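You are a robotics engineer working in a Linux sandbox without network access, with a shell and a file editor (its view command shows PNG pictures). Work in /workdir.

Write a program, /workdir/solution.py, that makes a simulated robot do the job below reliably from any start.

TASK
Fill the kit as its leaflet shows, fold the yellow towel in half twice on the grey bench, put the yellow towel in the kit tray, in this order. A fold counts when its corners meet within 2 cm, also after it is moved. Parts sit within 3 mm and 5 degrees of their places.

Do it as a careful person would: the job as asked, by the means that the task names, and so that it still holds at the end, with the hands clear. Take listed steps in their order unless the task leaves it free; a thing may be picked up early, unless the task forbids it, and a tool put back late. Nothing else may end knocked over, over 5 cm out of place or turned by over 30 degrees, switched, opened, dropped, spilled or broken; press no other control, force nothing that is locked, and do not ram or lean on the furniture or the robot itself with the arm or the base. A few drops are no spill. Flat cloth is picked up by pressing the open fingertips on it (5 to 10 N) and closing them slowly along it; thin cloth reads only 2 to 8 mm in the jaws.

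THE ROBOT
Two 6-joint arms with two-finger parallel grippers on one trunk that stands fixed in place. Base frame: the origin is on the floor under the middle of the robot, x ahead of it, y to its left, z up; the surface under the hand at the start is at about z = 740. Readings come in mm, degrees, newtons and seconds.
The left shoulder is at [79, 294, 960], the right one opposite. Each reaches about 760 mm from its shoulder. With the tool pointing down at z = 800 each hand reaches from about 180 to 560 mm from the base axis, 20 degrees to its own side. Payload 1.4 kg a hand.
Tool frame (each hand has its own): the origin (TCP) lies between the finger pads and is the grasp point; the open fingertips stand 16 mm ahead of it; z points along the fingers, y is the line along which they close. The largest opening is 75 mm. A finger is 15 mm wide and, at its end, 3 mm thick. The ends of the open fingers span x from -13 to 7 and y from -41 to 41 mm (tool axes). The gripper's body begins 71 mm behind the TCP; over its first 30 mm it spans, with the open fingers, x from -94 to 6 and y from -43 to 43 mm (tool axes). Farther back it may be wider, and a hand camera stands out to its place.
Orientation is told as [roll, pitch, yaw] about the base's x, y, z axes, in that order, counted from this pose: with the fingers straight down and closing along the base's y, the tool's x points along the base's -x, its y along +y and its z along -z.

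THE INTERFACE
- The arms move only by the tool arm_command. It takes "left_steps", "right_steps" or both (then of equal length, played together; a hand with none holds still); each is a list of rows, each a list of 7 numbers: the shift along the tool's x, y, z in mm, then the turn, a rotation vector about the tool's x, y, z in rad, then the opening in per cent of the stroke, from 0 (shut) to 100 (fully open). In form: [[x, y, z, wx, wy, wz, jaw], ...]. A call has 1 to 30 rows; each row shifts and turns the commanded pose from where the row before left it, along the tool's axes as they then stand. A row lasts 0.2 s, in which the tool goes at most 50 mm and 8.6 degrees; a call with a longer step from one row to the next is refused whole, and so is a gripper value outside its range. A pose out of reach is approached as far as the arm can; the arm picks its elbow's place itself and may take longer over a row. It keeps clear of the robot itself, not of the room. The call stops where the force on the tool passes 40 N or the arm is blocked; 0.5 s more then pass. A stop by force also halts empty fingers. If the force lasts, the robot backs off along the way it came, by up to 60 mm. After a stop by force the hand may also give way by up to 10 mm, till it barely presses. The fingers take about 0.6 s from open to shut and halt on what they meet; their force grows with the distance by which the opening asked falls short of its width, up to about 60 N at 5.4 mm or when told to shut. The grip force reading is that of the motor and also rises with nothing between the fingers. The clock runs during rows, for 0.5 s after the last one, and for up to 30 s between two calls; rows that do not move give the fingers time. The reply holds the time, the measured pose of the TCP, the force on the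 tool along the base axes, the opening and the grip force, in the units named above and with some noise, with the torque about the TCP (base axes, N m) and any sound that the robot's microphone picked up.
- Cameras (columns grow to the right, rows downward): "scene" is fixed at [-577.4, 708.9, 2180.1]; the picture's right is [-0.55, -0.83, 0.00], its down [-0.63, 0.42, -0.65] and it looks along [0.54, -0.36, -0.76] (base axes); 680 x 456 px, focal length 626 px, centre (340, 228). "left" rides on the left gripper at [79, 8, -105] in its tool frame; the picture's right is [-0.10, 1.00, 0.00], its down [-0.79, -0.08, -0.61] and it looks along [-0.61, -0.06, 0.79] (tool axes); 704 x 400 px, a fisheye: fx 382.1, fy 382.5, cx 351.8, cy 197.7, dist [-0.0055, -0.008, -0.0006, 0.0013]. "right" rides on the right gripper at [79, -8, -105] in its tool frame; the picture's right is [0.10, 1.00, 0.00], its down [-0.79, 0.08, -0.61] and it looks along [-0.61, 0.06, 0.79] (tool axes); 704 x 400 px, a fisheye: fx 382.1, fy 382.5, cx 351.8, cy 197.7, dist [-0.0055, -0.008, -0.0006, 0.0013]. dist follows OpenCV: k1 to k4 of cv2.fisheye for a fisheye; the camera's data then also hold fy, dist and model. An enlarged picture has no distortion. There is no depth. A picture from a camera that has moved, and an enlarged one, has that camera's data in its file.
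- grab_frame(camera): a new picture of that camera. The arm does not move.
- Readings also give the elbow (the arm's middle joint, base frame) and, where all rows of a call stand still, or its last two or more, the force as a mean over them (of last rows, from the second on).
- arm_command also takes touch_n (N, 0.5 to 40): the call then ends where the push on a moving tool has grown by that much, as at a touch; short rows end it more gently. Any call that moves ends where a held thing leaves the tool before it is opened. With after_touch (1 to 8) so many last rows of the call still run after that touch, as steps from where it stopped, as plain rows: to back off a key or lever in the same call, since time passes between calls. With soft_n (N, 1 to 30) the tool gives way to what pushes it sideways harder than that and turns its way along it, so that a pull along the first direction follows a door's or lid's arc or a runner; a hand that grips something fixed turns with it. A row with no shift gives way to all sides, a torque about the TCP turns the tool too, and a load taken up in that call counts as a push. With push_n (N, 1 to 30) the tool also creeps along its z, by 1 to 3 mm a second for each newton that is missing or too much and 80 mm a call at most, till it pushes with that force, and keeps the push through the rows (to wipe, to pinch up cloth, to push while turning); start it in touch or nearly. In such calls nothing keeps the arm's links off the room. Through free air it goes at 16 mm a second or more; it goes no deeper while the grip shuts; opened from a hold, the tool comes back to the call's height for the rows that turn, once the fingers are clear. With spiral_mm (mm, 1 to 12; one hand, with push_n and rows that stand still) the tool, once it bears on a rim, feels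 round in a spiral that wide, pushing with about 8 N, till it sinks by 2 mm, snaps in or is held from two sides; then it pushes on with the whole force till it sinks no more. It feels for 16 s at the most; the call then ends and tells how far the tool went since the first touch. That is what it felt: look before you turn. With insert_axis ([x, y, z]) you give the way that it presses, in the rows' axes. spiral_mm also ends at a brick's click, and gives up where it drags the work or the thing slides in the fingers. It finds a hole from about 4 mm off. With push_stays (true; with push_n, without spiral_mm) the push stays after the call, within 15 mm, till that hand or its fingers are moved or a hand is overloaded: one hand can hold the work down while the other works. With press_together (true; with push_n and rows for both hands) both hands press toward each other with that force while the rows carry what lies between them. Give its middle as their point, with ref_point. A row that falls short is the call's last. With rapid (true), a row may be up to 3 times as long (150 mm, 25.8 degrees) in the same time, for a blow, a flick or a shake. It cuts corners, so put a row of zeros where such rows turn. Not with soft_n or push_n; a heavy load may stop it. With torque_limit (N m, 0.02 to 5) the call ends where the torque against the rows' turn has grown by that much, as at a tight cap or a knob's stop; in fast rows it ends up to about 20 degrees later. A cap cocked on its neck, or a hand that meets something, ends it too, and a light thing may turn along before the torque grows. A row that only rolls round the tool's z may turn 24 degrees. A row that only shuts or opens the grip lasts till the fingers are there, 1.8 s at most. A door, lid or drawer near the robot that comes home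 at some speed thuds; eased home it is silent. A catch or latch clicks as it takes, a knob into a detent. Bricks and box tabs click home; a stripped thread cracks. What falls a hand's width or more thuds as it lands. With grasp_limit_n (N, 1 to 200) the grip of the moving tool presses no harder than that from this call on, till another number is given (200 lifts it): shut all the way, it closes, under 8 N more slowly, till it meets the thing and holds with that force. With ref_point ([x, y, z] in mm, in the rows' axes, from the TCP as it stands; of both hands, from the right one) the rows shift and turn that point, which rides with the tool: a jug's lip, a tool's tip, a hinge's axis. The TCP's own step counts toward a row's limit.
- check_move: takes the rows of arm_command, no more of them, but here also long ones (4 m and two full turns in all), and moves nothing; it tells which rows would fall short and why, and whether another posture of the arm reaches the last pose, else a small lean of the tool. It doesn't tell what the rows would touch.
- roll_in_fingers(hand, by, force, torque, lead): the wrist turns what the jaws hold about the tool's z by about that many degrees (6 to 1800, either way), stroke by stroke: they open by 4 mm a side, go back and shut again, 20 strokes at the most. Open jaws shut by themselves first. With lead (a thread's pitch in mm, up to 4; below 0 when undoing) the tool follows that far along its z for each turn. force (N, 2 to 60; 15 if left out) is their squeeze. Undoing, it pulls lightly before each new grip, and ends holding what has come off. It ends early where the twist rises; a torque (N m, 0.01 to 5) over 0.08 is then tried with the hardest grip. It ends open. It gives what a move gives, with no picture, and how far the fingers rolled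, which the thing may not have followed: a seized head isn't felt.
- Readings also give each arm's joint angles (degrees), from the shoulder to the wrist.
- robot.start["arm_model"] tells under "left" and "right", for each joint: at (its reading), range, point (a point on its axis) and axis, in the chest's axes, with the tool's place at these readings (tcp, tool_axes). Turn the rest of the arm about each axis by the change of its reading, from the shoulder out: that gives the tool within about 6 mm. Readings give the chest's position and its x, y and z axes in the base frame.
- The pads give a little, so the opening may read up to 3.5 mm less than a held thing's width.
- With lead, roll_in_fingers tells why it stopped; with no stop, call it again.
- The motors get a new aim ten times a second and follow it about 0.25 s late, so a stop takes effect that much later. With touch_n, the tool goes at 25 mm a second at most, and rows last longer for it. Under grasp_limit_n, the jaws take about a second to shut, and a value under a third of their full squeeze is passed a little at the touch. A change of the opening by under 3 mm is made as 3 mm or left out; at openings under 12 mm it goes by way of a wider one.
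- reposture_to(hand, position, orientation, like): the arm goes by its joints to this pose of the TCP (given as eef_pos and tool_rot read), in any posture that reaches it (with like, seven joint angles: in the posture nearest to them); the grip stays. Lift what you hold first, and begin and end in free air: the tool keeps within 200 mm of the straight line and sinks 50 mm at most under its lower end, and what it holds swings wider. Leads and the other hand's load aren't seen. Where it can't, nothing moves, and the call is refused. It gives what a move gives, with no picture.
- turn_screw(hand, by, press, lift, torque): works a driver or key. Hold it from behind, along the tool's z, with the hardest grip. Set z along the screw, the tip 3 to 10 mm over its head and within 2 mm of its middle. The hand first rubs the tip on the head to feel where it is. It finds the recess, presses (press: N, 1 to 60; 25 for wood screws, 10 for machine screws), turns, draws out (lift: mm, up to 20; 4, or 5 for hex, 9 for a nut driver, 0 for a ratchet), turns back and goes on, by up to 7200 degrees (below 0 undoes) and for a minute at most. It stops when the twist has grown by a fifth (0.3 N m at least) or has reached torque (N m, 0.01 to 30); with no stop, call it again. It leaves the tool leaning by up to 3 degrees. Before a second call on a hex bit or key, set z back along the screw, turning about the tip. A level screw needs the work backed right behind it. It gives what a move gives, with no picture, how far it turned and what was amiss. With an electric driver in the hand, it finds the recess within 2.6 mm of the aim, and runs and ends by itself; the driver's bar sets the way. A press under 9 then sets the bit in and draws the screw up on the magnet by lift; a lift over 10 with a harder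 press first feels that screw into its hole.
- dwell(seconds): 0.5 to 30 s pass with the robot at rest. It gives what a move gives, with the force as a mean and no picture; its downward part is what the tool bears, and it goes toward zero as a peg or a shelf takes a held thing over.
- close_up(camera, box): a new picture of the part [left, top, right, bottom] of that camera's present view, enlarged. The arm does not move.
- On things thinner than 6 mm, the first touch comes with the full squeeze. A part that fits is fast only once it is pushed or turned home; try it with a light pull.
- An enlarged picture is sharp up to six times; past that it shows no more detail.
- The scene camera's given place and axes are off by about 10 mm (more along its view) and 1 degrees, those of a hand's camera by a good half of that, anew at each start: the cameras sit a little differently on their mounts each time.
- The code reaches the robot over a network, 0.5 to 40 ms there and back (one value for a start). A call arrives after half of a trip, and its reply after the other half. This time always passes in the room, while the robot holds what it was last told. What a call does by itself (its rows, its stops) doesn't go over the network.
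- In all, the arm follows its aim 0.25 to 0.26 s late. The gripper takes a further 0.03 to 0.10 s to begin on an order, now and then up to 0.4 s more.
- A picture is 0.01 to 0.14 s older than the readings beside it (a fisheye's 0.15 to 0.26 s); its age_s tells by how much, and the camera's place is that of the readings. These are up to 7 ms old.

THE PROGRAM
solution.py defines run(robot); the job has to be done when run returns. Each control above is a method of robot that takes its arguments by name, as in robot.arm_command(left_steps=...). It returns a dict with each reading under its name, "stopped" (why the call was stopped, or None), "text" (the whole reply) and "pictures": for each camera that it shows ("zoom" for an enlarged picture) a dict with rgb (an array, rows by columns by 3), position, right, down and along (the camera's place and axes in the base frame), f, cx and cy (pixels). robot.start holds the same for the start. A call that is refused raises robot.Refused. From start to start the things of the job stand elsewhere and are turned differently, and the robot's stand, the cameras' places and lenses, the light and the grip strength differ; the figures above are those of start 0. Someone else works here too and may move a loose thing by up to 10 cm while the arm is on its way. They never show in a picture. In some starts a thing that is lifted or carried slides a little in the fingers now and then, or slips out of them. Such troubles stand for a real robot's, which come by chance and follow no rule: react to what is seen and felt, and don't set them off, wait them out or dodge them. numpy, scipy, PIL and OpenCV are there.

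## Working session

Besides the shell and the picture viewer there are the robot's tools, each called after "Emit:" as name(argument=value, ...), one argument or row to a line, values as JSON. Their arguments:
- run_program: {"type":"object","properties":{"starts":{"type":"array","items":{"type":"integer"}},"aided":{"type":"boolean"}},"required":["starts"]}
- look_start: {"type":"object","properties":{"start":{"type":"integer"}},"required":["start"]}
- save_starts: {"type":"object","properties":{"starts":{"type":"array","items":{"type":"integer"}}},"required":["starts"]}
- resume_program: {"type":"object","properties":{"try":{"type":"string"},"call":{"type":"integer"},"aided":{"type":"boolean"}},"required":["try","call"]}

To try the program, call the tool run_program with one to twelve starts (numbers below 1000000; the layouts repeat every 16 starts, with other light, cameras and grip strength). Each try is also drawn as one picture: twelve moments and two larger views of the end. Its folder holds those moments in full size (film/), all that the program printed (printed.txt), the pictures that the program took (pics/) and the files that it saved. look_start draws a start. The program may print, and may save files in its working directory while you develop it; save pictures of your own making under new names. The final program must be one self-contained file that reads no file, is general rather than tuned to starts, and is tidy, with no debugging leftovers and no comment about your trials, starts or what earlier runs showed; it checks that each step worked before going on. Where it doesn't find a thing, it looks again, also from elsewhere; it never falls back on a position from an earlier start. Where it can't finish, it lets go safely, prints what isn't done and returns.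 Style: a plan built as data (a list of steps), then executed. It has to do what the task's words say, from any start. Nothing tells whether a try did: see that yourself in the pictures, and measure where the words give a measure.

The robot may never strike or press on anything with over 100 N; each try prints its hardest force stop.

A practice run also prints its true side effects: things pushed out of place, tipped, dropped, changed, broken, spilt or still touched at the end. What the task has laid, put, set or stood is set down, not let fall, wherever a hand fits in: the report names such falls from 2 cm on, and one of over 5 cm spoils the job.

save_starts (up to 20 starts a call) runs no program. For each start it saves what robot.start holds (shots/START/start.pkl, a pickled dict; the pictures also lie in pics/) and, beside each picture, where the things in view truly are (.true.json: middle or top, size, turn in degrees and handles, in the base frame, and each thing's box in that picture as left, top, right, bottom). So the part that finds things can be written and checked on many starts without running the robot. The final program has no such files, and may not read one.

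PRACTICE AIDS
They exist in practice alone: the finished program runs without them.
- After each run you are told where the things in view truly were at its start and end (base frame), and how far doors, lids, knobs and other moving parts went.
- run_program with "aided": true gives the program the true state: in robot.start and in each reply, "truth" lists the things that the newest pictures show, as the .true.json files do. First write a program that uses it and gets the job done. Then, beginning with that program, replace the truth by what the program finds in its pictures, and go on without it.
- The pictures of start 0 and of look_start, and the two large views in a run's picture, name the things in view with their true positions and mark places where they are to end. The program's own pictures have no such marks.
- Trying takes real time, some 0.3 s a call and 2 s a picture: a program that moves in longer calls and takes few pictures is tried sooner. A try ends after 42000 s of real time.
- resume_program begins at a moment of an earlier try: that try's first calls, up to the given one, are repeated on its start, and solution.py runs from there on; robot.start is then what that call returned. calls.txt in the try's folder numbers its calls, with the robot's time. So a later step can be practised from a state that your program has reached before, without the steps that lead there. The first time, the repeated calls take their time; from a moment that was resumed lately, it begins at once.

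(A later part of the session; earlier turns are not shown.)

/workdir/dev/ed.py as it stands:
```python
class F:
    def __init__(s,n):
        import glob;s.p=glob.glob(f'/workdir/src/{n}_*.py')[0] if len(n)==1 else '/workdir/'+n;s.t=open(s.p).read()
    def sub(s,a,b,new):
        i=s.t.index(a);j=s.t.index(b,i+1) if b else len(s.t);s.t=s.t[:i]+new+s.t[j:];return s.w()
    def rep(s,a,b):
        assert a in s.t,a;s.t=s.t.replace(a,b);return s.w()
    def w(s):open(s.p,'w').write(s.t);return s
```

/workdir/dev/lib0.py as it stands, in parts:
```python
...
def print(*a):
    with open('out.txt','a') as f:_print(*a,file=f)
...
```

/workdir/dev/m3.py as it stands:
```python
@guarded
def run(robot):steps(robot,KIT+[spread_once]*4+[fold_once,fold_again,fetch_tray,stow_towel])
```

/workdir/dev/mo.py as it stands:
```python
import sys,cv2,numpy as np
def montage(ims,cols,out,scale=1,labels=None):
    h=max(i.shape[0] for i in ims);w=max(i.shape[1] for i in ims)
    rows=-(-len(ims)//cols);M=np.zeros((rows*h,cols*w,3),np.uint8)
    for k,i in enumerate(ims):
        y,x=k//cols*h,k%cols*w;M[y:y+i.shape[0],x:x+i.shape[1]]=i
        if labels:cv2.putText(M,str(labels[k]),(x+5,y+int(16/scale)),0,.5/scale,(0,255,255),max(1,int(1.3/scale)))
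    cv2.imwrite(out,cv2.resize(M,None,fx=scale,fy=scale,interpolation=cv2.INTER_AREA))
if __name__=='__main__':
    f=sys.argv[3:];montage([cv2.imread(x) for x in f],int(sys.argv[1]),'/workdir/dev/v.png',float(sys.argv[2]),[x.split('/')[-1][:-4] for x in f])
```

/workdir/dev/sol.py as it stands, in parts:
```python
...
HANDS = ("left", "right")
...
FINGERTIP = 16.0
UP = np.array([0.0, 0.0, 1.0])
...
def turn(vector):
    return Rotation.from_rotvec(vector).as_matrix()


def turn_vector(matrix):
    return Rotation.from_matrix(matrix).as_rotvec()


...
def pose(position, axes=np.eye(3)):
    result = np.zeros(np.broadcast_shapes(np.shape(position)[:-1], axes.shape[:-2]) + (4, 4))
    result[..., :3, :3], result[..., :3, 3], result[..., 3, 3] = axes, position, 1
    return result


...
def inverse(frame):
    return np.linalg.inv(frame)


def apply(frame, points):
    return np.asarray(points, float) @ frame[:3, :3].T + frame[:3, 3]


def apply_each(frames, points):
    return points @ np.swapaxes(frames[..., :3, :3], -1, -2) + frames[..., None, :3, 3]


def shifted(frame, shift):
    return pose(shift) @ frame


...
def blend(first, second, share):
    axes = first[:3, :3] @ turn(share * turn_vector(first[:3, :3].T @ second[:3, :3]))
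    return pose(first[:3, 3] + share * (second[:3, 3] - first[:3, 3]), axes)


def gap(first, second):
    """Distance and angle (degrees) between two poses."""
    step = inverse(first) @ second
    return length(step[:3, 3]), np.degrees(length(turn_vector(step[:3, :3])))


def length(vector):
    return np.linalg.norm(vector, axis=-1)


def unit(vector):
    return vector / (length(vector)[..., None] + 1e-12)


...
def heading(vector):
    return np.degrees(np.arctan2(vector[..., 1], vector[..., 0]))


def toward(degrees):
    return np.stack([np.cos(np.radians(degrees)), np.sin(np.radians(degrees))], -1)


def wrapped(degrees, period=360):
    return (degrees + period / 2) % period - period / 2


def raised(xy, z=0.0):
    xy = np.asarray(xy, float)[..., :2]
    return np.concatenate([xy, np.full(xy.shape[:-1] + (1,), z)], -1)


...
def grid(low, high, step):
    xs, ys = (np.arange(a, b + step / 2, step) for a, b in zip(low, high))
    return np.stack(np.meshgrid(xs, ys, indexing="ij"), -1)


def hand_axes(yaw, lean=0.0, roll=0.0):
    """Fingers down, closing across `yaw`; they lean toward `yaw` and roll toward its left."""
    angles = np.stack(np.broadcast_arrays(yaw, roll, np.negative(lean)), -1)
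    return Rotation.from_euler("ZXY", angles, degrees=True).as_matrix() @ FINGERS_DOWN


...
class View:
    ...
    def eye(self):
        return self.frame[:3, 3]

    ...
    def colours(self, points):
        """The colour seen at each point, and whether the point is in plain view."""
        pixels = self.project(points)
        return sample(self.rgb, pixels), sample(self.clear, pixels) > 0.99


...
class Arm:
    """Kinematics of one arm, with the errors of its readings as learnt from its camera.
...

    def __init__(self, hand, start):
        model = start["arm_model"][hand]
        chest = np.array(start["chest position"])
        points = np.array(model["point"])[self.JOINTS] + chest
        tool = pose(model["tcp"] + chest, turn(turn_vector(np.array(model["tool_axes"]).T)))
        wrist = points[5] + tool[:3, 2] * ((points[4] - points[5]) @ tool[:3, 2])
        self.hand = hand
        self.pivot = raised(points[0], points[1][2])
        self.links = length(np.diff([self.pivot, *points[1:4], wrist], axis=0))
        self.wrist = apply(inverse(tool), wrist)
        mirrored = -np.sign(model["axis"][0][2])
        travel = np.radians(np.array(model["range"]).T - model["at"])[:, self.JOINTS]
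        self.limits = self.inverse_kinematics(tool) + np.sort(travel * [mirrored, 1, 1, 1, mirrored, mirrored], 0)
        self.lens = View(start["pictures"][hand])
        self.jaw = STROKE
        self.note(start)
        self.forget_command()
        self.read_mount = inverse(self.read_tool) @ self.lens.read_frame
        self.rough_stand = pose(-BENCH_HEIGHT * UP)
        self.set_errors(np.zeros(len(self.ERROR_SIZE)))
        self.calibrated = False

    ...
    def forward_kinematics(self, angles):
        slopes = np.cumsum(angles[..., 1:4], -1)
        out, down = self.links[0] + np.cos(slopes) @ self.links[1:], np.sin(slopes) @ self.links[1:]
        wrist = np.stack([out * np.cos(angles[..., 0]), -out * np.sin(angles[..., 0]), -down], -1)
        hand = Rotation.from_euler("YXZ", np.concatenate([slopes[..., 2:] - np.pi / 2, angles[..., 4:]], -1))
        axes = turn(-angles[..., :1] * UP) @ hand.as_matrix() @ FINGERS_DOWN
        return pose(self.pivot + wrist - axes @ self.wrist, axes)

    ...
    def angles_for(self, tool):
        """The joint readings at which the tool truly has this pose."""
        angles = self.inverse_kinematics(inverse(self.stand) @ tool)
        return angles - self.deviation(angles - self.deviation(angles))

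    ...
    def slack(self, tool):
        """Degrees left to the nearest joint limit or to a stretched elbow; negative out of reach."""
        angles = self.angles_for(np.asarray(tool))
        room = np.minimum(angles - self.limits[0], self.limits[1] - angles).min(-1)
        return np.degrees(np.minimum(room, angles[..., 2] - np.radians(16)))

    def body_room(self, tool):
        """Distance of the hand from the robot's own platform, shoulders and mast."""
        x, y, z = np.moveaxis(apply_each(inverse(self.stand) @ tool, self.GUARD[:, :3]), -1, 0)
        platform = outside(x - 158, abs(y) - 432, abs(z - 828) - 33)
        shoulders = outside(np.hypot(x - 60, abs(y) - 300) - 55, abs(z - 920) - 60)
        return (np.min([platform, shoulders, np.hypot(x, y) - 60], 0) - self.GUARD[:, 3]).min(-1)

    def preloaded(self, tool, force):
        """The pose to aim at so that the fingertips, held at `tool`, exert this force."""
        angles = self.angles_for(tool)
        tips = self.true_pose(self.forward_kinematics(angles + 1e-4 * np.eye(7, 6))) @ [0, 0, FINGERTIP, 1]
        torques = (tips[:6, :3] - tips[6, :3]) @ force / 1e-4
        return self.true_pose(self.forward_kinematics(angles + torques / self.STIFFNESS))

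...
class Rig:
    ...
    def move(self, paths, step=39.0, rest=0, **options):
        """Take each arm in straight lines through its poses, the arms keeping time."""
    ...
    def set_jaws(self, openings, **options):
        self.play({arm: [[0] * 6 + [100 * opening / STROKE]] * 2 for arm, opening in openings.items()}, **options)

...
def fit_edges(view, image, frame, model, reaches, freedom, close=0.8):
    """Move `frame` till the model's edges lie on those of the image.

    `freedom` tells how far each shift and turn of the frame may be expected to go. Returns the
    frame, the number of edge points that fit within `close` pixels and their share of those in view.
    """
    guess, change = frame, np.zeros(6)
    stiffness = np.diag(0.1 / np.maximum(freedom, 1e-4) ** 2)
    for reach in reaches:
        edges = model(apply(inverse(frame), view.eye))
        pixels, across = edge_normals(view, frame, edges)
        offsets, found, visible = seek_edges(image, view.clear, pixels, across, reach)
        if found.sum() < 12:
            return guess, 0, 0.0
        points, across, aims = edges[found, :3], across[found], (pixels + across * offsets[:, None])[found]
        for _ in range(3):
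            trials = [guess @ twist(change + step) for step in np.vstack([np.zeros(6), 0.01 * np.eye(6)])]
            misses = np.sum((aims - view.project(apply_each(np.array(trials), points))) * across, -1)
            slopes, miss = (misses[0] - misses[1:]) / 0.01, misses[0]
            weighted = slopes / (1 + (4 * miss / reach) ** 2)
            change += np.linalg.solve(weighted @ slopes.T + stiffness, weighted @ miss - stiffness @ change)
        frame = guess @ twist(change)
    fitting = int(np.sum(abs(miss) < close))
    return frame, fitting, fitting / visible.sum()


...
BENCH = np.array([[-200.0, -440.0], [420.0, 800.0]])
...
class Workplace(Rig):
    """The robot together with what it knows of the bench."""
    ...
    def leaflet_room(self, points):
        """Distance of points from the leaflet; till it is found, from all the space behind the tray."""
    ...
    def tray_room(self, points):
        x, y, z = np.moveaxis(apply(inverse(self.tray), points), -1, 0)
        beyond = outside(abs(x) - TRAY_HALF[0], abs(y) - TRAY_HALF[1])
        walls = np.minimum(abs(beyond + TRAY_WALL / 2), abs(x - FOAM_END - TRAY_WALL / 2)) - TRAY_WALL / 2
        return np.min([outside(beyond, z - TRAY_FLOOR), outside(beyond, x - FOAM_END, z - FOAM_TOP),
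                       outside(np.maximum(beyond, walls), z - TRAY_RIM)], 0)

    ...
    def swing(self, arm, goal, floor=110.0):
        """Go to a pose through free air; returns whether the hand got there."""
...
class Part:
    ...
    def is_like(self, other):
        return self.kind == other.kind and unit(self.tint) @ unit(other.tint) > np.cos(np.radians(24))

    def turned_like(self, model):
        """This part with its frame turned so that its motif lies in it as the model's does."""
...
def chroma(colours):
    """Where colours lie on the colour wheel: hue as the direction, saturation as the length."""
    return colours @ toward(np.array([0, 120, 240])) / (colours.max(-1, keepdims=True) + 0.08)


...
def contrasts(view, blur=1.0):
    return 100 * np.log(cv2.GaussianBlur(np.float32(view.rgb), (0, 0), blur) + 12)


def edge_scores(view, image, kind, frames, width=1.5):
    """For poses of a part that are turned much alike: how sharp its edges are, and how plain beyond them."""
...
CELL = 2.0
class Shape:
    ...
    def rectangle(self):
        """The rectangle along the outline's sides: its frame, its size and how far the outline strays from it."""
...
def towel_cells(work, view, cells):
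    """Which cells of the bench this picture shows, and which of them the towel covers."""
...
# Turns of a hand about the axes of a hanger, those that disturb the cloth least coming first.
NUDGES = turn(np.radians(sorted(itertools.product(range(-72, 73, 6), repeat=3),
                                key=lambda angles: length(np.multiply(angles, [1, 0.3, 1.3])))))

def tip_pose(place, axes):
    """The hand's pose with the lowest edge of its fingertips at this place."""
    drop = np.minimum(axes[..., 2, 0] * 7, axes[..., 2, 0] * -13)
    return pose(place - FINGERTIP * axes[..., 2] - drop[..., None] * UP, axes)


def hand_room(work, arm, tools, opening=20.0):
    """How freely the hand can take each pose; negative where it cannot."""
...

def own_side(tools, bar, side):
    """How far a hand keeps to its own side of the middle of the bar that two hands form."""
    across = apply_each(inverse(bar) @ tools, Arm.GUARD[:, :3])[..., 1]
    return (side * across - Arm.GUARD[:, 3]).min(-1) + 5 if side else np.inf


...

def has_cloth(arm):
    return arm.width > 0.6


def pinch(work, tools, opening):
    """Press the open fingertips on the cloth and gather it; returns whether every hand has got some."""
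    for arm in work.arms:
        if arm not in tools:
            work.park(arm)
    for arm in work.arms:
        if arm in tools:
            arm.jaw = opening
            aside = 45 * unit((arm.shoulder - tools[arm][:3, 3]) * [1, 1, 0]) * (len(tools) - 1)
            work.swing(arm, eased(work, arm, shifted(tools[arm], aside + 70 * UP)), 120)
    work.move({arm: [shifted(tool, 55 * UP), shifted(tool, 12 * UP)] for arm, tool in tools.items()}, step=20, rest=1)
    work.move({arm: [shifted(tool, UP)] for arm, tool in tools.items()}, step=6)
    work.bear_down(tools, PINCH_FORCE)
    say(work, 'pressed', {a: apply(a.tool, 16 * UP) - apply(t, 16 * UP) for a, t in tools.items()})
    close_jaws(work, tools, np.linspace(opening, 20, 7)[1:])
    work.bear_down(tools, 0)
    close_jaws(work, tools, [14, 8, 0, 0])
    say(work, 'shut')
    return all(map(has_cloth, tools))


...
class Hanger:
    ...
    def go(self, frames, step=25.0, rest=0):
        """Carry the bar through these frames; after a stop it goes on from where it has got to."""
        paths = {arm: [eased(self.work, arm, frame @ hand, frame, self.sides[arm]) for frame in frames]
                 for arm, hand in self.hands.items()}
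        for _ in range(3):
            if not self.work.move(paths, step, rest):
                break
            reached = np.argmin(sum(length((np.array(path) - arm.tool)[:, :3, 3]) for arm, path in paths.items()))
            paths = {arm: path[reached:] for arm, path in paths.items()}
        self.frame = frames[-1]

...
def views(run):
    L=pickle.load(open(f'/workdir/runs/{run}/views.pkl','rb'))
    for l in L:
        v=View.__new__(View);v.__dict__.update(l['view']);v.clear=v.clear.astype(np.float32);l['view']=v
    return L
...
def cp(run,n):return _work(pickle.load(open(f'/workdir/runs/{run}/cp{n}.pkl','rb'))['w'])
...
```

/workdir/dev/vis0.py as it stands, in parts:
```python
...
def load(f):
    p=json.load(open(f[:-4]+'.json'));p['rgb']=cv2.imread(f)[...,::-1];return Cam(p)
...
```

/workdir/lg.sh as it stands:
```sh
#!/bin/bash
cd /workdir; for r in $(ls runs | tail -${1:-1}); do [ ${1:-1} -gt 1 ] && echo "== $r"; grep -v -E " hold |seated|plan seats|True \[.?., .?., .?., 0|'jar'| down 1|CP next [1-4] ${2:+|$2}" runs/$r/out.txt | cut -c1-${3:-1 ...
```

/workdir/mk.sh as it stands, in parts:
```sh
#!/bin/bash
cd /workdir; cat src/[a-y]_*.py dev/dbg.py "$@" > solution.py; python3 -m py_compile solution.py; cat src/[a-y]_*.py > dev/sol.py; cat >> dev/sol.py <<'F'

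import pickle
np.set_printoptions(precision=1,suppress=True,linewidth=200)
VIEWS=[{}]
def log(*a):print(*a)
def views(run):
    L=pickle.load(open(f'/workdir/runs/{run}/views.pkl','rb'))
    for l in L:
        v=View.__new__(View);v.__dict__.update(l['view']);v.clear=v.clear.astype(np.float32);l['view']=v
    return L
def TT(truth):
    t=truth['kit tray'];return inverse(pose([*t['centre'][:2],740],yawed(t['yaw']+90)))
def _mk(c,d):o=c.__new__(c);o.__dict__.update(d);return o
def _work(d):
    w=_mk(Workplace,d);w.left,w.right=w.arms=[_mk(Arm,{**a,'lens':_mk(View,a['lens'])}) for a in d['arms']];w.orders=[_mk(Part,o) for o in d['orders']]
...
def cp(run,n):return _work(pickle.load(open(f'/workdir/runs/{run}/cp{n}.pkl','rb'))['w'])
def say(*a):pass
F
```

```bash
cd /workdir/dev; python3 - <<'E'
from ed import F
F('g').sub('    dyed = cv2.morphologyEx','    away = ndimage','''    saturation = length(chroma(colours)) * seen
    dyed = saturation > 0.55 * np.median(np.r_[saturation[saturation > 0.33], 0.6])
    dyed = cv2.morphologyEx(np.uint8(dyed), cv2.MORPH_OPEN, np.ones((3, 3))) > 0
''').rep("1.15 * bench","1.1 * bench")
F('d').sub('        alike = [order for order in work.orders if order.is_like(part)]','    return noticed','''        order = order_for(work, part)
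        if (order is not None and order not in [*noticed, *work.filled] and unit(view.eye - top)[2] > 0.5
                and work.leaflet_room(top) > 10 and work.tray_room(part.middle) > 8
                and edge_scores(view, contrasts(view), part.kind, part.frame[None])[0] > 0.55):
            work.parts[order] = part.turned_like(order)
            noticed.append(order)
''').rep('def notice_parts(','''def order_for(work, part):
    """The leaflet's part that this one is, or None."""
    order = min(work.orders, key=part.unlikeness)
    return order if part.unlikeness(order) < 45 else None


def notice_parts(''').sub('    def is_like','    def turned_like','''    def unlikeness(self, other):
        """Degrees between the hues of two parts; far more for parts of different kinds."""
        return abs(wrapped(heading(self.tint) - heading(other.tint))) + 360 * (self.kind != other.kind)

''')
F('e').rep("not any(first.is_like(second) for","all(first.unlikeness(second) > 20 for")
F('f').rep("part.is_like(order) and","order_for(work, part) is order and")
F('a').rep("            commands.append(self.forward_kinematics(angles + self.lead))\n","""            command = self.forward_kinematics(angles + self.lead)
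            commands.append(blend(commands[-1], command, 1 / max(1, *np.divide(gap(commands[-1], command), LONGEST_ROW))))
""").rep("FINGERTIP = 16.0\n","FINGERTIP = 16.0\nLONGEST_ROW = (49.0, 8.4)\n")
E
cd ..; grep -n is_like src/*; ./mk.sh dev/m3.py; cd dev; cat > t14.py <<'E'
from sol import *
from mo import montage
ims=[]
for r,c,N in [('047_start7',306,[282,305]),('049_start12',184,[166,183,200,219])]:
  w=cp(r,c)
  for v in views(r):
    if v['n'] not in N:continue
    cells=raised(grid(*BENCH+[[4],[-4]],CELL));seen,cl=towel_cells(w,v['view'],cells)
    im=np.ascontiguousarray(v['view'].colours(cells)[0][...,::-1]);im[~seen]//=3
    e=cl^ndimage.binary_erosion(cl);im[e]=(255,0,0)
    ims.append(im[::-1,::-1][90:,100:440])
montage(ims,3,'v.png',1.2,['']*6)
E
python3 t14.py
```

```text
(no output)
```

View /workdir/dev/v.png

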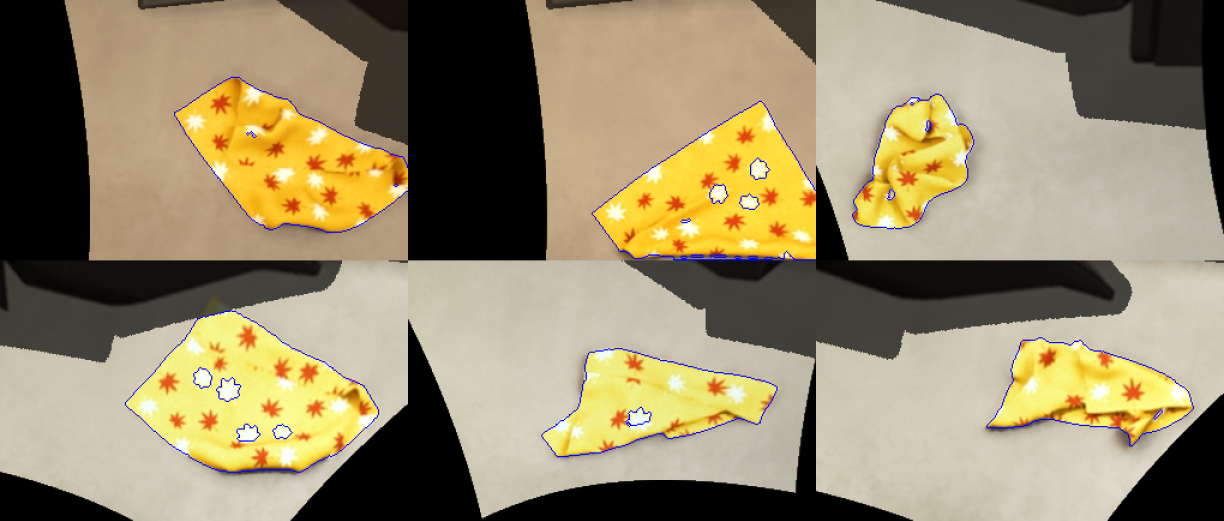

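Emit:
resume_program(
  try="049_start12",
  call=167,
  aided=true,
)

```text
start 12: the program ran to its end; ended at 413 s after 63 calls; force stops 0; side effects: none; picture: runs/050_start12/film.png
truly, at the start (base frame, mm): red plum stamp middle [544.0, -384.0, 760.0], turned -145.0 degrees; blue wave stamp middle [236.0, -366.0, 760.0], turned -152.0 degrees; green pine stamp middle [437.0, -390.0, 760.0], turned 10.0 degrees; purple iris stamp middle [486.0, -334.0, 760.0], turned -20.0 degrees; red ink jar middle [313.0, -261.0, 760.0], turned 162.0 degrees; blue ink jar middle [334.0, -370.0, 760.0], turned -70.0 degrees; green ink jar middle [480.0, -277.0, 760.0], turned 2.0 degrees; yellow towel middle [368.0, 324.0, 759.0], its own corners [[394.0, 341.0, 741.0], [380.0, 239.0, 746.0], [397.0, 271.0, 793.0], [275.0, 432.0, 741.0]], 26% lying open; grey bench top [535.0, 80.0, 740.0], turned 90.0 degrees; kit tray top [449.0, -105.0, 745.0], turned 90.0 degrees; kit tray middle [395.0, -105.0, 753.0], turned -90.0 degrees
truly, at the end (base frame, mm): red plum stamp middle [266.0, -317.0, 765.0], turned -91.0 degrees; blue wave stamp middle [265.0, -369.0, 765.0], turned -91.0 degrees; green pine stamp middle [263.0, -421.0, 765.0], turned -91.0 degrees; purple iris stamp middle [262.0, -475.0, 765.0], turned -91.0 degrees; red ink jar middle [316.0, -333.0, 765.0], turned -127.0 degrees; blue ink jar middle [314.0, -396.0, 765.0], turned -86.0 degrees; green ink jar middle [314.0, -462.0, 765.0], turned -45.0 degrees; yellow towel middle [399.0, -3.0, 741.0], its own corners [[553.0, 159.0, 741.0], [243.0, 163.0, 755.0], [241.0, -170.0, 741.0], [552.0, -163.0, 757.0]], 99% lying open; grey bench top [535.0, 80.0, 740.0], turned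 90.0 degrees; kit tray top [454.0, -399.0, 745.0], turned 89.0 degrees; kit tray middle [400.0, -398.0, 753.0], turned -91.0 degrees
```

```bash
cd /workdir; ./lg.sh 1 'pressed|refind|take '; cd dev; python3 vs.py 1 5 0.6
```

```text
167: shape 0.27 [224.5 145.5] 38.67 [[-133., 430.], 130, [-63., 349.], 121, [1., 335.], 123, [78., 391.], 111, [51., 473.], 132, [-86., 529.], 144, [-132., 529.], 96]
167: trail [-132.3 529.3] -51.17 ['left']
174: shut 2.4, 5 29.8, 207 [[-1, 446, 1], [-15, 344, 6], [-3, 376, 54], [-110, 523, 1]]
176: hung 2.4, 442 29.8, 207 [[5, 483, 182], [16, 412, 48], [-49, 511, 175], [6, 471, 451]]
181: laid 22.4, 112 29.8, 207 [[52, 276, 13], [14, 381, 1], [-36, 130, 1], [-22, -1, 10]]
186: CP next 8 spread_once t 295.6 327
186: shape 0.64 [218.1 332.2] 40.41 [[-123., 80.], 111, [-51., -1.], 161, [-18., -35.], 87, [22., -18.], 130, [133., 212.], 145, [149., 247.], 45, [16., 378.], 88, [-113., 235.], 141]
186: pair 3.36 [[-17.8, -7.1], [124.6, 233.8]] True
192: STOP stopped in row 5 left hand: the held thing left the tool; the commanded pose is now the measured one
194: shut 2.2, 5 3.2, 3 [[79, 274, 17], [-9, 383, 1], [-34, 125, 1], [-22, -5, 13]]
197: taut 330.34 305.99
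198: hung 2.2, 321 3.1, 319 [[215, 255, 267], [224, 297, 110], [217, -34, 76], [220, -42, 324]]
202: laid 22.3, 115 22.1, 112 [[-97, 255, 1], [99, 291, 2], [122, -44, 1], [-155, -54, 1]]
208: CP next 9 spread_once t 353.3 476
208: shape 0.86 [276.3 333.4] 34.04 [[-139., -76.], 80, [118., -42.], 90, [99., 287.], 89, [-135., 263.], 113]
208: pair 0.97 [[102.4, -18.6], [86., 262.]] True
216: shut 2.4, 4 2.4, 4 [[-98, 255, 1], [86, 279, 1], [107, -39, 1], [-157, -55, 1]]
218: taut 303.19 289.89
219: hung 2.4, 316 2.4, 318 [[222, 264, 38], [238, 266, 321], [237, -60, 320], [230, -55, 42]]
223: laid 22.3, 108 22.3, 113 [[158, 264, 1], [-152, 268, 15], [-154, -65, 1], [157, -58, 17]]
229: CP next 10 spread_once t 411.9 597
229: shape 1.02 [313. 335.6] 6.40 [[-149., -65.], 90, [161., -62.], 91, [157., 261.], 93, [-147., 268.], 94]
230: CP next 11 spread_once t 412.9 598
230: FAILURE the towel's middle line cannot be reached
230: real time 598
```

View /workdir/dev/v.png

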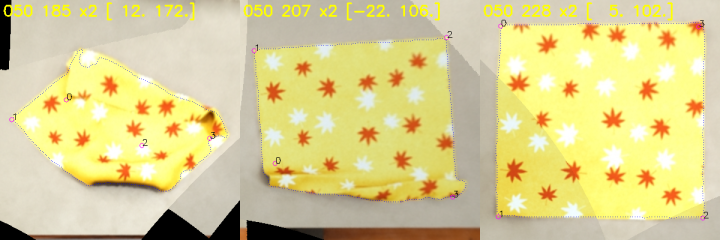

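```bash
cd /workdir/dev; cat > t15.py <<'E'
from sol import *
w=cp('050_start12',230);f,s,_=w.towel.rectangle();print(f[:3,3],s,w.leaflet[0][:3,3],w.leaflet[1],[a.shoulder for a in w.arms])
for a in w.arms:
  print(np.degrees(a.limits).round())
  for p in ([-120,102,0],[-100,102,0],[100,102,0],[129,102,0]):
    for yaw in (0,180):
      L=np.arange(-21,55,9);t=tip_pose(np.array(p),hand_axes(yaw,L))
      if a.slack(t).max()>-10:print(a.hand,p,yaw,a.slack(t).round(),a.body_room(t).round(),hand_room(w,a,t,55).round())
E
python3 t15.py | sed 's/\. */ /g; s/  */ /g'
```

```text
[ 4 6 101 9 0 ] [313 335 6] [240 6 -51 7 0 ] 216 0 [array([-335 4, 403 9, 220 6]), array([-328 4, -197 7, 218 6])]
[[-148 -178 -12 -74 -88 -118 ]
 [ 173 28 161 102 88 118 ]]
left [-120, 102, 0] 0 [26 37 46 55 63 58 53 49 41 ] [ 83 57 29 3 -17 -36 -32 -8 -0 ] [ 10 10 10 -5 -25 -44 -40 -16 -8 ]
left [-120, 102, 0] 180 [ 8 4 0 -4 -9 -14 -19 -26 -32 ] [-17 -8 3 16 31 47 65 82 90 ] [-25 -16 -5 -6 -11 -16 -21 -28 -34 ]
left [-100, 102, 0] 0 [22 34 44 54 62 61 55 50 42 ] [101 74 46 20 -2 -19 -31 -7 5 ] [ 10 10 10 10 -10 -27 -39 -15 -3 ]
left [-100, 102, 0] 180 [ 4 1 -2 -6 -11 -16 -21 -27 -34 ] [ 3 12 23 36 51 67 85 102 110 ] [ -5 -1 -4 -8 -13 -18 -23 -29 -36 ]
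left [100, 102, 0] 0 [-17 -17 -17 -17 19 38 51 62 56 ] [293 266 241 218 198 181 168 158 156 ] [-19 -19 -19 -19 10 10 10 10 -8 ]
left [129, 102, 0] 0 [-17 -17 -17 -17 -10 25 42 55 57 ] [322 295 270 247 227 210 197 187 185 ] [-19 -19 -19 -19 -12 10 10 10 -8 ]
[[-173 -178 -12 -74 -88 -118 ]
 [ 148 28 161 102 88 118 ]]
right [-120, 102, 0] 0 [29 40 49 58 62 56 51 48 39 ] [ 78 52 25 2 -15 -35 -33 -9 2 ] [ 10 10 10 -6 -23 -43 -41 -17 -6 ]
right [-120, 102, 0] 180 [ 7 3 -1 -5 -10 -15 -21 -27 -34 ] [-24 -16 -4 9 24 40 57 75 83 ] [-32 -24 -12 -7 -12 -17 -23 -29 -36 ]
right [-100, 102, 0] 0 [26 37 47 56 65 59 53 49 41 ] [ 95 68 40 14 -10 -26 -33 -9 4 ] [ 10 10 10 6 -18 -34 -41 -17 -4 ]
right [-100, 102, 0] 180 [ 3 -0 -4 -8 -12 -18 -23 -29 -35 ] [ -4 4 16 29 44 60 77 95 102 ] [-12 -4 -6 -10 -14 -20 -25 -31 -37 ]
right [100, 102, 0] 0 [-16 -16 -16 -16 24 41 54 61 55 ] [286 259 234 210 190 174 160 151 149 ] [-18 -18 -18 -18 10 10 10 10 -5 ]
right [129, 102, 0] 0 [-16 -16 -16 -16 3 30 45 57 56 ] [315 288 263 239 219 203 189 180 177 ] [-18 -18 -18 -18 1 10 10 10 -5 ]
```

```bash
cd /workdir/dev; cat > k1.py <<'E'
@guarded
def run(robot):
    w=Workplace(robot);R=np.random.default_rng(1);D=[]
    w.set_jaws({a:0 for a in w.arms})
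    w.move({a:[pose([400,s*200,120],hand_axes(0))] for a,s in zip(w.arms,(1,-1))},rest=2)
    while len(D)<500:
        c=np.array([R.uniform(300,500),R.uniform(-100,100),R.choice([0,0,150])]);h=R.uniform(-10,190);d=R.uniform(80,280)
        T=[]
        for a,s in zip(w.arms,(1,-1)):
            ax=turn(np.radians(R.normal(0,12,3)))@hand_axes(h+R.choice([0,180]),R.uniform(-25,50))
            T.append(tip_pose(c+raised(s*d/2*toward(h)),ax))
        if min(min(a.slack(t)-3,a.body_room(t)-15) for a,t in zip(w.arms,T))<0:continue
        P=[apply(t,Arm.GUARD[:,:3]) for t in T];g=(length(P[0][:,None]-P[1])-Arm.GUARD[:,3]-Arm.GUARD[:,3:]).min()
        if g<-25 or g>120:continue
        rows={}
        for a,t in zip(w.arms,T):
            st=inverse(a.command)@a.forward_kinematics(a.angles_for(t));rows[a.hand+'_steps']=[[*st[:3,3],*turn_vector(st[:3,:3]),0]]
        try:r=robot.check_move(**rows)['text']
        except robot.Refused as e:continue
        D.append(([a.angles_for(t) for a,t in zip(w.arms,T)],g,r))
    pickle.dump(D,open('/workdir/dev/pair.pkl','wb'))
E
cd ..; ./mk.sh dev/k1.py
```

```text
(no output)
```

Emit:
run_program(
  starts=[12],
  aided=true,
)

```text
start 12: the program ran to its end; ended at 10 s after 502 calls; force stops 0; side effects: none; picture: runs/051_start12/film.png
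truly, at the start (base frame, mm): red plum stamp middle [544.0, -384.0, 760.0], turned -145.0 degrees; blue wave stamp middle [236.0, -366.0, 760.0], turned -152.0 degrees; green pine stamp middle [437.0, -390.0, 760.0], turned 10.0 degrees; purple iris stamp middle [486.0, -334.0, 760.0], turned -20.0 degrees; red ink jar middle [313.0, -261.0, 760.0], turned 162.0 degrees; blue ink jar middle [334.0, -370.0, 760.0], turned -70.0 degrees; green ink jar middle [480.0, -277.0, 760.0], turned 2.0 degrees; yellow towel middle [368.0, 324.0, 759.0], its own corners [[394.0, 341.0, 741.0], [380.0, 239.0, 746.0], [397.0, 271.0, 793.0], [275.0, 432.0, 741.0]], 26% lying open; grey bench top [535.0, 80.0, 740.0], turned 90.0 degrees; kit tray top [449.0, -105.0, 745.0], turned 90.0 degrees; kit tray middle [395.0, -105.0, 753.0], turned -90.0 degrees
truly, at the end (base frame, mm): red plum stamp middle [544.0, -384.0, 760.0], turned -145.0 degrees; blue wave stamp middle [236.0, -366.0, 760.0], turned -152.0 degrees; green pine stamp middle [437.0, -390.0, 760.0], turned 10.0 degrees; purple iris stamp middle [486.0, -334.0, 760.0], turned -20.0 degrees; red ink jar middle [313.0, -261.0, 760.0], turned 162.0 degrees; blue ink jar middle [334.0, -370.0, 760.0], turned -70.0 degrees; green ink jar middle [480.0, -277.0, 760.0], turned 2.0 degrees; yellow towel middle [368.0, 324.0, 759.0], its own corners [[394.0, 341.0, 741.0], [380.0, 239.0, 746.0], [397.0, 271.0, 793.0], [275.0, 432.0, 741.0]], 26% lying open; grey bench top [535.0, 80.0, 740.0], turned 90.0 degrees; kit tray top [449.0, -105.0, 745.0], turned 90.0 degrees; kit tray middle [395.0, -105.0, 753.0], turned -90.0 degrees; kit leaflet middle [728.0, -167.0, 873.0], turned -96.0 degrees
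```

```bash
cd /workdir; ./lg.sh; python3 - <<'E'
import pickle,re,collections,numpy as np
D=pickle.load(open('/workdir/dev/pair.pkl','rb'))
for k,v in collections.Counter(re.sub(r'[-\d.]+','#',d[2])[:260] for d in D).most_common(6):print(v,k)
g=np.array([d[1] for d in D]);m=np.array(['other arm' in d[2] for d in D])
for a in range(-25,120,15):print(a,((g>=a)&(g<a+15)).sum(),m[(g>=a)&(g<a+15)].mean().round(2))
E
```

```text
2: real time 56
345 every row is in reach
106 left hand would fall short: row # (row #: the arm would meet the other arm; short by # mm and # degrees; another posture of the arm reaches the last pose)
right hand would fall short: row # (row #: the arm would meet the other arm; short by # mm and # degrees;
22 left hand would fall short: row # (row #: the arm would meet the other arm; short by # mm and # degrees; another posture of the arm reaches the last pose)
20 right hand would fall short: row # (row #: the arm would meet the other arm; short by # mm and # degrees; another posture of the arm reaches the last pose)
3 left hand would fall short: row # (row #: the arm would meet the other arm; short by # mm and # degrees; no clear posture reaches the last pose from here; it does with the tool turned by [#, #, #] degrees about the base axes)
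2 left hand would fall short: row # (row #: the arm would meet the other arm; short by # mm and # degrees; no clear posture reaches the last pose from here; it does with the tool turned by [#, #, #] degrees about the base axes)
right hand would fall short: row #
-25 127 0.69
-10 106 0.4
5 72 0.15
20 50 0.2
35 31 0.06
50 28 0.07
65 34 0.0
80 25 0.0
95 21 0.0
110 6 0.0
```

```bash
cd /workdir/dev; cat > t16.py <<'E'
from sol import *
from scipy.optimize import minimize
D=pickle.load(open('pair.pkl','rb'));S=pickle.load(open('../shots/12/start.pkl','rb'));A=[Arm(h,S) for h in HANDS]
m=np.array(['other arm' in d[2] for d in D]);Q=np.array([d[0] for d in D]);print(A[0].links,A[0].wrist)
def balls(a,q):
    t=a.forward_kinematics(q);P=apply_each(t,np.vstack([Arm.GUARD[:,:3],a.wrist]))
    sl=np.cumsum(q[:,1:4],1);out=[]
    for sh in ([1,1,0],[1,.75,0],[1,.5,0]):
        L=a.links[1:]*sh;o=a.links[0]+np.cos(sl)@L;out.append(a.pivot+np.stack([o*np.cos(q[:,0]),-o*np.sin(q[:,0]),-np.sin(sl)@L],-1))
    return np.concatenate([P,np.stack(out,1)],1)
B=[balls(a,Q[:,i]) for i,a in enumerate(A)];d=length(B[0][:,:,None]-B[1][:,None])
r0=np.r_[Arm.GUARD[:5,3],40,40,35,35]
def g(r):r=np.r_[r[:5],r];return (d-r-r[:,None]).min((1,2))
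f=lambda r:np.logaddexp(0,g(r)*np.where(m,1,-1)/6).sum()+((r-r0)**2).sum()/600
r=minimize(f,r0,method='Powell').x;print(r);G=g(r)
for a in range(-40,60,10):k=(G>=a)&(G<a+10);print(a,k.sum(),m[k].sum())
E
python3 t16.py
```

```text
[ 20.  264.  252.3  74. ] [ -44.     0.  -166.3]
[21.1 10.  10.6 -6.9 35.  62.7  7.1 56.2 55.3]
-40 25 23
-30 21 20
-20 25 20
-10 32 21
0 26 8
10 35 7
20 53 6
30 30 0
40 32 1
50 28 0
```

```bash
cd /workdir/dev; python3 - <<'E'
from ed import F
F('a').rep('''    def preloaded(''','''    def balls(self, tools):
        """The middles of the balls that cover hand, wrist and forearm, for each tool pose."""
        angles = self.angles_for(tools)
        slopes = np.cumsum(angles[:, 1:4], -1)
        links = (self.links[1:] * [[1, 1, 0], [1, 0.75, 0], [1, 0.5, 0]]).T
        out, down = self.links[0] + np.cos(slopes) @ links, np.sin(slopes) @ links
        forearm = np.stack([out * np.cos(angles[:, :1]), -out * np.sin(angles[:, :1]), -down], -1)
        return np.concatenate([apply_each(tools, self.GUARD[:, :3]), apply(self.stand, self.pivot + forearm)], 1)

    def preloaded(''').rep('''
    def __init__(self, hand, start):''','''    # Radii of the same balls, and of three on the forearm, that the two arms keep apart.
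    BALL_RADII = np.array([22, 18, 15, 10, 60] * 2 + [35, 55, 55])

    def __init__(self, hand, start):''')
h=F('h')
h.rep("range(-72, 73, 6)","range(-72, 73, 8)")
h.sub('def own_side(','def has_cloth','''def cheapest(choices):
    """Given each hand's poses with their costs: the best set in which the arms keep apart, and its cost."""
    picks = {arm: np.argsort(costs)[:90] for arm, (_, costs) in choices.items()}
    tools, costs = ([choices[arm][column][pick] for arm, pick in picks.items()] for column in (0, 1))
    total = costs[0]
    if len(choices) == 2:
        first, second = (arm.balls(poses) for arm, poses in zip(choices, tools))
        apart = length(first[:, None, :, None] - second[:, None]) - np.add.outer(Arm.BALL_RADII, Arm.BALL_RADII)
        total = np.add.outer(*costs) + crowding(apart.min((2, 3)) / 5)
    best = np.unravel_index(np.argmin(total), total.shape)
    return {arm: poses[k] for arm, poses, k in zip(choices, tools, best)}, total[best]


def crowding(room):
    """The cost of having so little room."""
    return 5 * np.maximum(5 - room, 0) + IMPOSSIBLE * (room <= 0)


def eased(work, tools, bar=np.eye(4)):
    """The poses nearest to these that the hands can take with their fingertips in the same places."""
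    for count, enough in ((1, 15), (300, IMPOSSIBLE), (len(NUDGES), np.inf)):
        turns = bar[:3, :3] @ turn(np.radians(NUDGES[:count])) @ bar[:3, :3].T
        choices = {}
        for arm, tool in tools.items():
            poses = pose(apply(tool, FINGERTIP * UP), turns @ tool[:3, :3]) @ pose(-FINGERTIP * UP)
            choices[arm] = poses, length(NUDGES[:count] * NUDGE_COST) + crowding(hand_room(work, arm, poses))
        best, cost = cheapest(choices)
        if cost < enough:
            break
    return best


def pinches(work, arm, place, axis, play):
    """Poses for a pinch that closes within `play` degrees of the heading `axis`, with their costs."""
    flip, slew, lean = (values.ravel() for values in
                        np.meshgrid([-90, 90], np.arange(-play, play + 1, 10), np.arange(-30, 55, 3)))
    tools = tip_pose(place, hand_axes(axis + flip + slew, lean))
    room = np.minimum(hand_room(work, arm, tools, 55), arm.slack(shifted(tools, 40 * UP)))
    return tools, abs(lean) + 1.7 * abs(slew) + 12 * abs(arm.angles_for(tools)[:, 5]) + crowding(room)


def plan_pinch(work, places, axis, play=0):
    """The best hands and poses for pinches at one or two places on the bench, or None."""
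    places = raised(places)
    plans = [cheapest({arm: pinches(work, arm, place, axis, play) for arm, place in zip(arms, places)})
             for arms in itertools.permutations(work.arms, len(places))
             if unit(places[0] - places[-1]) @ unit(arms[0].shoulder - arms[-1].shoulder) > -0.3]
    tools, cost = min(plans, key=lambda plan: plan[1])
    return tools if cost < IMPOSSIBLE else None


''')
h.sub('NUDGES = ','\n\ndef tip_pose','''NUDGE_COST = np.array([1, 0.3, 1.3])
NUDGES = np.array(sorted(itertools.product(range(-72, 73, 8), repeat=3), key=lambda angles: length(NUDGE_COST * angles)))
IMPOSSIBLE = 1000
''')
h.sub('''    for arm in work.arms:
        if arm in tools:''','    work.move({arm: [shifted(tool, 55','''    above = {}
    for arm, tool in tools.items():
        aside = 45 * unit((arm.shoulder - tool[:3, 3]) * [1, 1, 0]) * (len(tools) - 1)
        above[arm] = shifted(tool, aside + 70 * UP)
    for arm, tool in eased(work, above).items():
        arm.jaw = opening
        work.swing(arm, tool, 120)
''')
h.sub('        paths = {arm: [eased(','        for _ in range(3):','''        stations = [eased(self.work, {arm: frame @ hand for arm, hand in self.hands.items()}, frame) for frame in frames]
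        paths = {arm: [tools[arm] for tools in stations] for arm in self.hands}
''')
E
cd ..; ./mk.sh dev/m3.py; cd dev; cat > t15.py <<'E'
from sol import *
import time
w=cp('050_start12',230)
for P,ax in (([[-120,102],[129,102]],90),([[0,55],[0,150]],0),([[-70,170],[-70,265]],0)):
  t0=time.time();T=plan_pinch(w,P,ax);print(time.time()-t0,[(a.hand,t[:2,3], round(heading(-t[:3, 0])), t[:3,2]*57) for a, t in T.items()])
E
python3 t15.py
```

```text
0.08658337593078613 [('left', array([-120.,  102.]), 0, array([  0.,   0., -57.])), ('right', array([124.1, 102. ]), 0, array([ 17.6,   0. , -54.2]))]
0.03359174728393555 [('right', array([ 0., 55.]), 90, array([  0.,   0., -57.])), ('left', array([ -0. , 160.1]), -90, array([  0. , -35.9, -44.3]))]
0.0351259708404541 [('right', array([-70. , 165.1]), 90, array([  0. ,  17.6, -54.2])), ('left', array([-70. , 272.3]), 90, array([ -0. , -25.9, -50.8]))]
```

Emit:
resume_program(
  try="050_start12",
  call=230,
  aided=true,
)

```text
start 12: the program ran to its end; ended at 608 s after 69 calls; force stops 0; side effects: none; picture: runs/052_start12/film.png
truly, at the start (base frame, mm): red plum stamp middle [544.0, -384.0, 760.0], turned -145.0 degrees; blue wave stamp middle [236.0, -366.0, 760.0], turned -152.0 degrees; green pine stamp middle [437.0, -390.0, 760.0], turned 10.0 degrees; purple iris stamp middle [486.0, -334.0, 760.0], turned -20.0 degrees; red ink jar middle [313.0, -261.0, 760.0], turned 162.0 degrees; blue ink jar middle [334.0, -370.0, 760.0], turned -70.0 degrees; green ink jar middle [480.0, -277.0, 760.0], turned 2.0 degrees; yellow towel middle [368.0, 324.0, 759.0], its own corners [[394.0, 341.0, 741.0], [380.0, 239.0, 746.0], [397.0, 271.0, 793.0], [275.0, 432.0, 741.0]], 26%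 lying open; grey bench top [535.0, 80.0, 740.0], turned 90.0 degrees; kit tray top [449.0, -105.0, 745.0], turned 90.0 degrees; kit tray middle [395.0, -105.0, 753.0], turned -90.0 degrees
truly, at the end (base frame, mm): red plum stamp middle [262.0, -28.0, 765.0], turned -90.0 degrees; blue wave stamp middle [262.0, -80.0, 765.0], turned -90.0 degrees; green pine stamp middle [261.0, -132.0, 765.0], turned -90.0 degrees; purple iris stamp middle [261.0, -185.0, 765.0], turned -90.0 degrees; red ink jar middle [312.0, -43.0, 765.0], turned -126.0 degrees; blue ink jar middle [312.0, -106.0, 765.0], turned -85.0 degrees; green ink jar middle [312.0, -171.0, 765.0], turned -44.0 degrees; yellow towel middle [454.0, -109.0, 760.0], its own corners [[530.0, -20.0, 746.0], [456.0, -20.0, 746.0], [498.0, -71.0, 749.0], [530.0, -142.0, 746.0]], 27% lying open; grey bench top [535.0, 80.0, 740.0], turned 90.0 degrees; kit tray top [451.0, -106.0, 745.0], turned 90.0 degrees; kit tray middle [397.0, -106.0, 753.0], turned -90.0 degrees
```

```bash
cd /workdir; ./lg.sh 1 'refind|take '; cd dev; python3 vs.py 1 5 0.8
```

```text
230: fold [335.6 313.] [[129.1 101.7 0.]
 [-119.9 102.1 0.]] ['right', 0, 18, 'left', 0, 0]
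235: pressed 56.3, 1 56.3, 3 [[0.6, -0.3, 1.], [0.8, 0.2, 1.5]]
238: shut 2.0, 3 2.0, 9 [[156, 250, 1], [-151, 250, 15], [-155, -46, 1], [156, -38, 17]]
240: hung 2.0, 175 2.0, 180 [[184, 265, 35], [-115, 248, 21], [-123, 221, 20], [181, 224, 29]]
244: laid 22.1, 112 21.9, 117 [[183, 186, 5], [-127, 185, 15], [-134, 178, 1], [182, 185, 1]]
247: shape 0.53 [320. 170.5] 5.55 [[-130., 18.], 88, [188., 24.], 89, [183., 185.], 95, [-131., 180.], 95]
248: CP next 12 fold_once t 459.3 451
248: fold [320. 170.5] [[30.9 50.1 0.]
 [28.6 156.6 0.]] ['right', -89, 30, 'left', -89, 12]
253: pressed 56.1, 4 55.9, 4 [[-2. , -1. , -2.3], [-0.9, -1. , 2.1]]
255: STOP stopped in row 5 left hand: the held thing left the tool; the commanded pose is now the measured one
256: shut 2.0, 6 3.6, 8 [[170, 173, 3], [-101, 181, 15], [-123, 171, 1], [177, 169, 1]]
258: hung 2.0, 172 3.4, 172 [[144, 292, 31], [111, 298, 30], [106, 246, 1], [153, 141, 1]]
262: laid 22.1, 114 22.4, 115 [[78, 307, 1], [40, 291, 1], [108, 247, 1], [138, 161, 1]]
265: shape 0.32 [175.6 194.5] 31.05 [[-63., 146.], 106, [75., 94.], 101, [137., 161.], 95, [108., 248.], 132, [78., 304.], 110, [-71., 308.], 87]
266: CP next 13 fold_again t 512.3 583
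280: CP next 14 fetch_tray t 548.2 620
285: pressed 50.0, 4 49.6, 3 [[1.6, -1.2, 0.9], [-0.8, 0.2, 1.8]]
288: shut 2.2, 6 3.1, 7 [[78, 310, 1], [39, 293, 1], [110, 252, 1], [140, 166, 1]]
290: hung 2.2, 174 3.1, 171 [[165, 98, 41], [127, 91, 34], [105, 14, 6], [134, -34, 6]]
294: laid 22.3, 119 21.9, 122 [[135, 85, 6], [61, 85, 6], [103, 34, 9], [135, -37, 6]]
298: end 22.3, 373 21.9, 209 [[135, 85, 6], [61, 85, 6], [103, 34, 9], [135, -37, 6]]
299: CP next 15 stow_towel t 607.7 747
299: real time 747
```

View /workdir/dev/v.png

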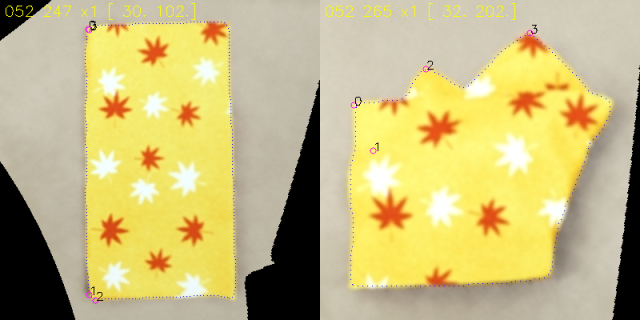

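View /workdir/runs/052_start12/film.png

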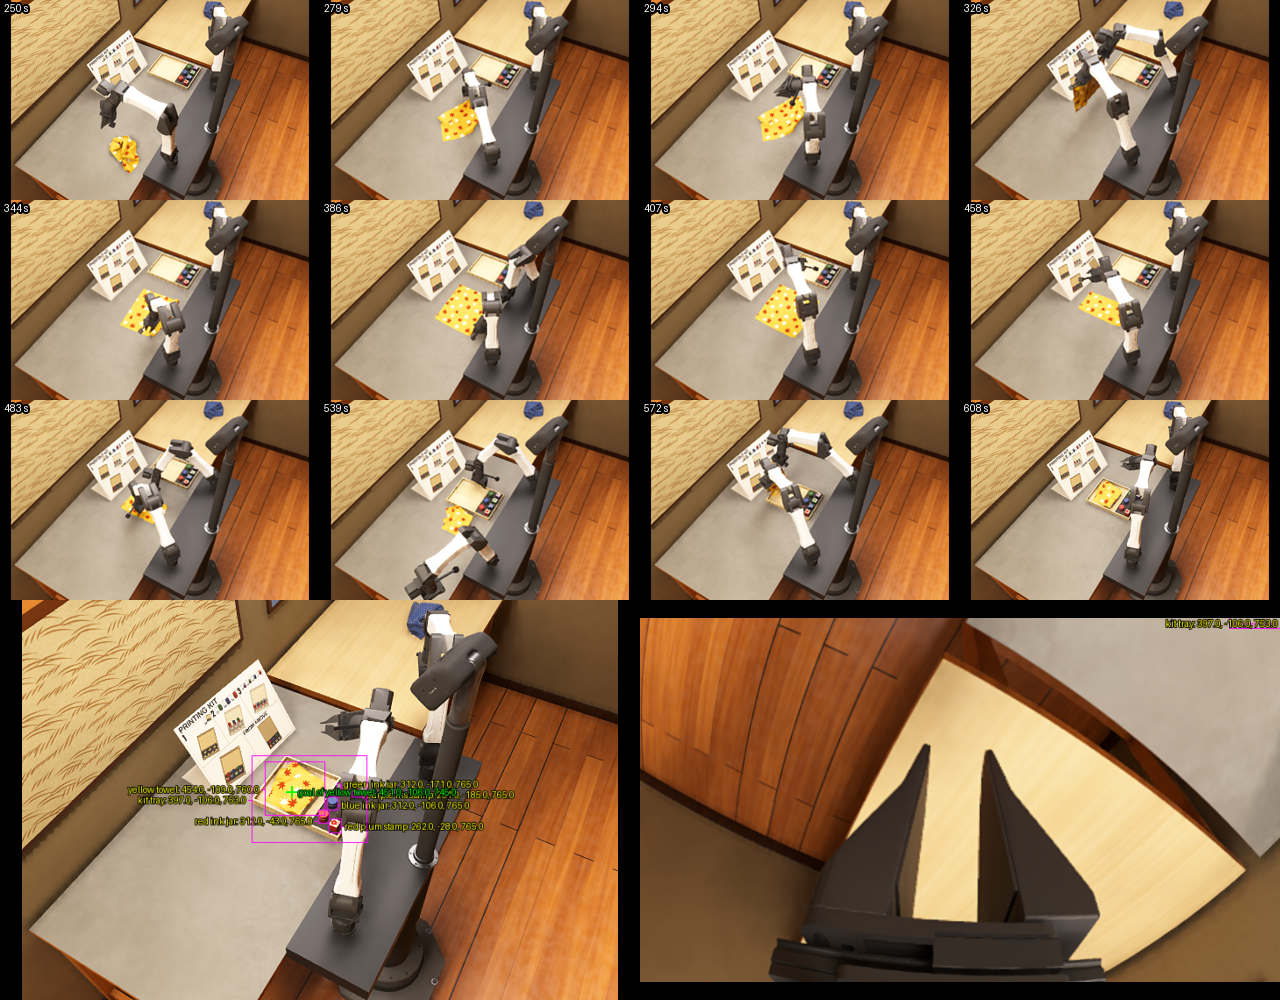

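```bash
cd /workdir; for r in $(ls runs | head -36 | tail -30); do n=$(cat runs/$r/out.txt runs/$r/printed.txt 2>/dev/null | grep -c -i -E 'pinch|shut|closed'); [ $n -gt 0 ] && echo -n "$r:$n "; done; echo; tail -45 dev/f2.py | cut -c1-200
```

```text
005_start12:1 006_start12:1 007_start12:2 008_start12:3 010_start12:3 012_start12:1 014_start12:2 015_start12:2 016_start12:1 017_start12:2 022_start12:1 024_start12:1 025_start12:1 026_start12:1 027_start12:2 029_start12:1 030_start12:1 031_start12:1 
from sol import *
import re
C=pickle.load(open('chk.pkl','rb'))
st=pickle.load(open('../shots/12/start.pkl','rb'))
A={h:Arm(h,st) for h in HANDS}
B=[];F=[]
for h,Q,t in C:
    m=re.search(r'\(row (\d+): (.*?); short by ([\d.]+)',t);a=A[h];T=a.forward_kinematics(np.array(Q))
    if m:
        k=int(m[1])-1;d=float(m[3]);B.append(blend(T[k],T[k-1],d/10));F+=list(T[:max(k-2,0)])
    else:F+=list(T)
B=np.array(B);F=np.array(F)
def spheres(p):
    S=[]
    for x,y,z,r in p.reshape(-1,4):S+=[[x,y,z,r],[x,-y,z,r]]
    return np.array(S)
def room(T,p,full=False):
    X,Y,Z0,Z1,R,ZS=p[:6];S=spheres(p[6:]);P=apply_each(T,S[:,:3]);x,y,z=np.moveaxis(P,-1,0)
    d=np.stack([x-X,abs(y)-Y,np.maximum(z-Z1,Z0-z)],-1);plat=length(np.maximum(d,0))+np.minimum(d.max(-1),0)
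    d=np.stack([np.hypot(x-60,abs(y)-300)-R,np.maximum(z-ZS,Z1-z)],-1);sh=length(np.maximum(d,0))+np.minimum(d.max(-1),0)
    r=np.minimum(plat,sh)-S[:,3]
    return r if full else r.min(1)
p0=np.array([150,450,850,890,60,990, 0,5,0,15, -70,25,-85,25, -20,25,-85,25, 79,5,-105,30, -44,0,-166,45,-44,0,-120,40.])
r=least_squares(lambda p:np.r_[room(B,p),np.minimum(room(F,p),0),(p-p0)*.1],p0,loss='soft_l1',f_scale=4)
print(r.x[:6],'\n',r.x[6:].reshape(-1,4));e=room(B,r.x);print(np.percentile(e,[0,5,25,50,75,95,100]),room(F,r.x).min());print(np.bincount(room(B,r.x,1).argmin(1)//2))
```

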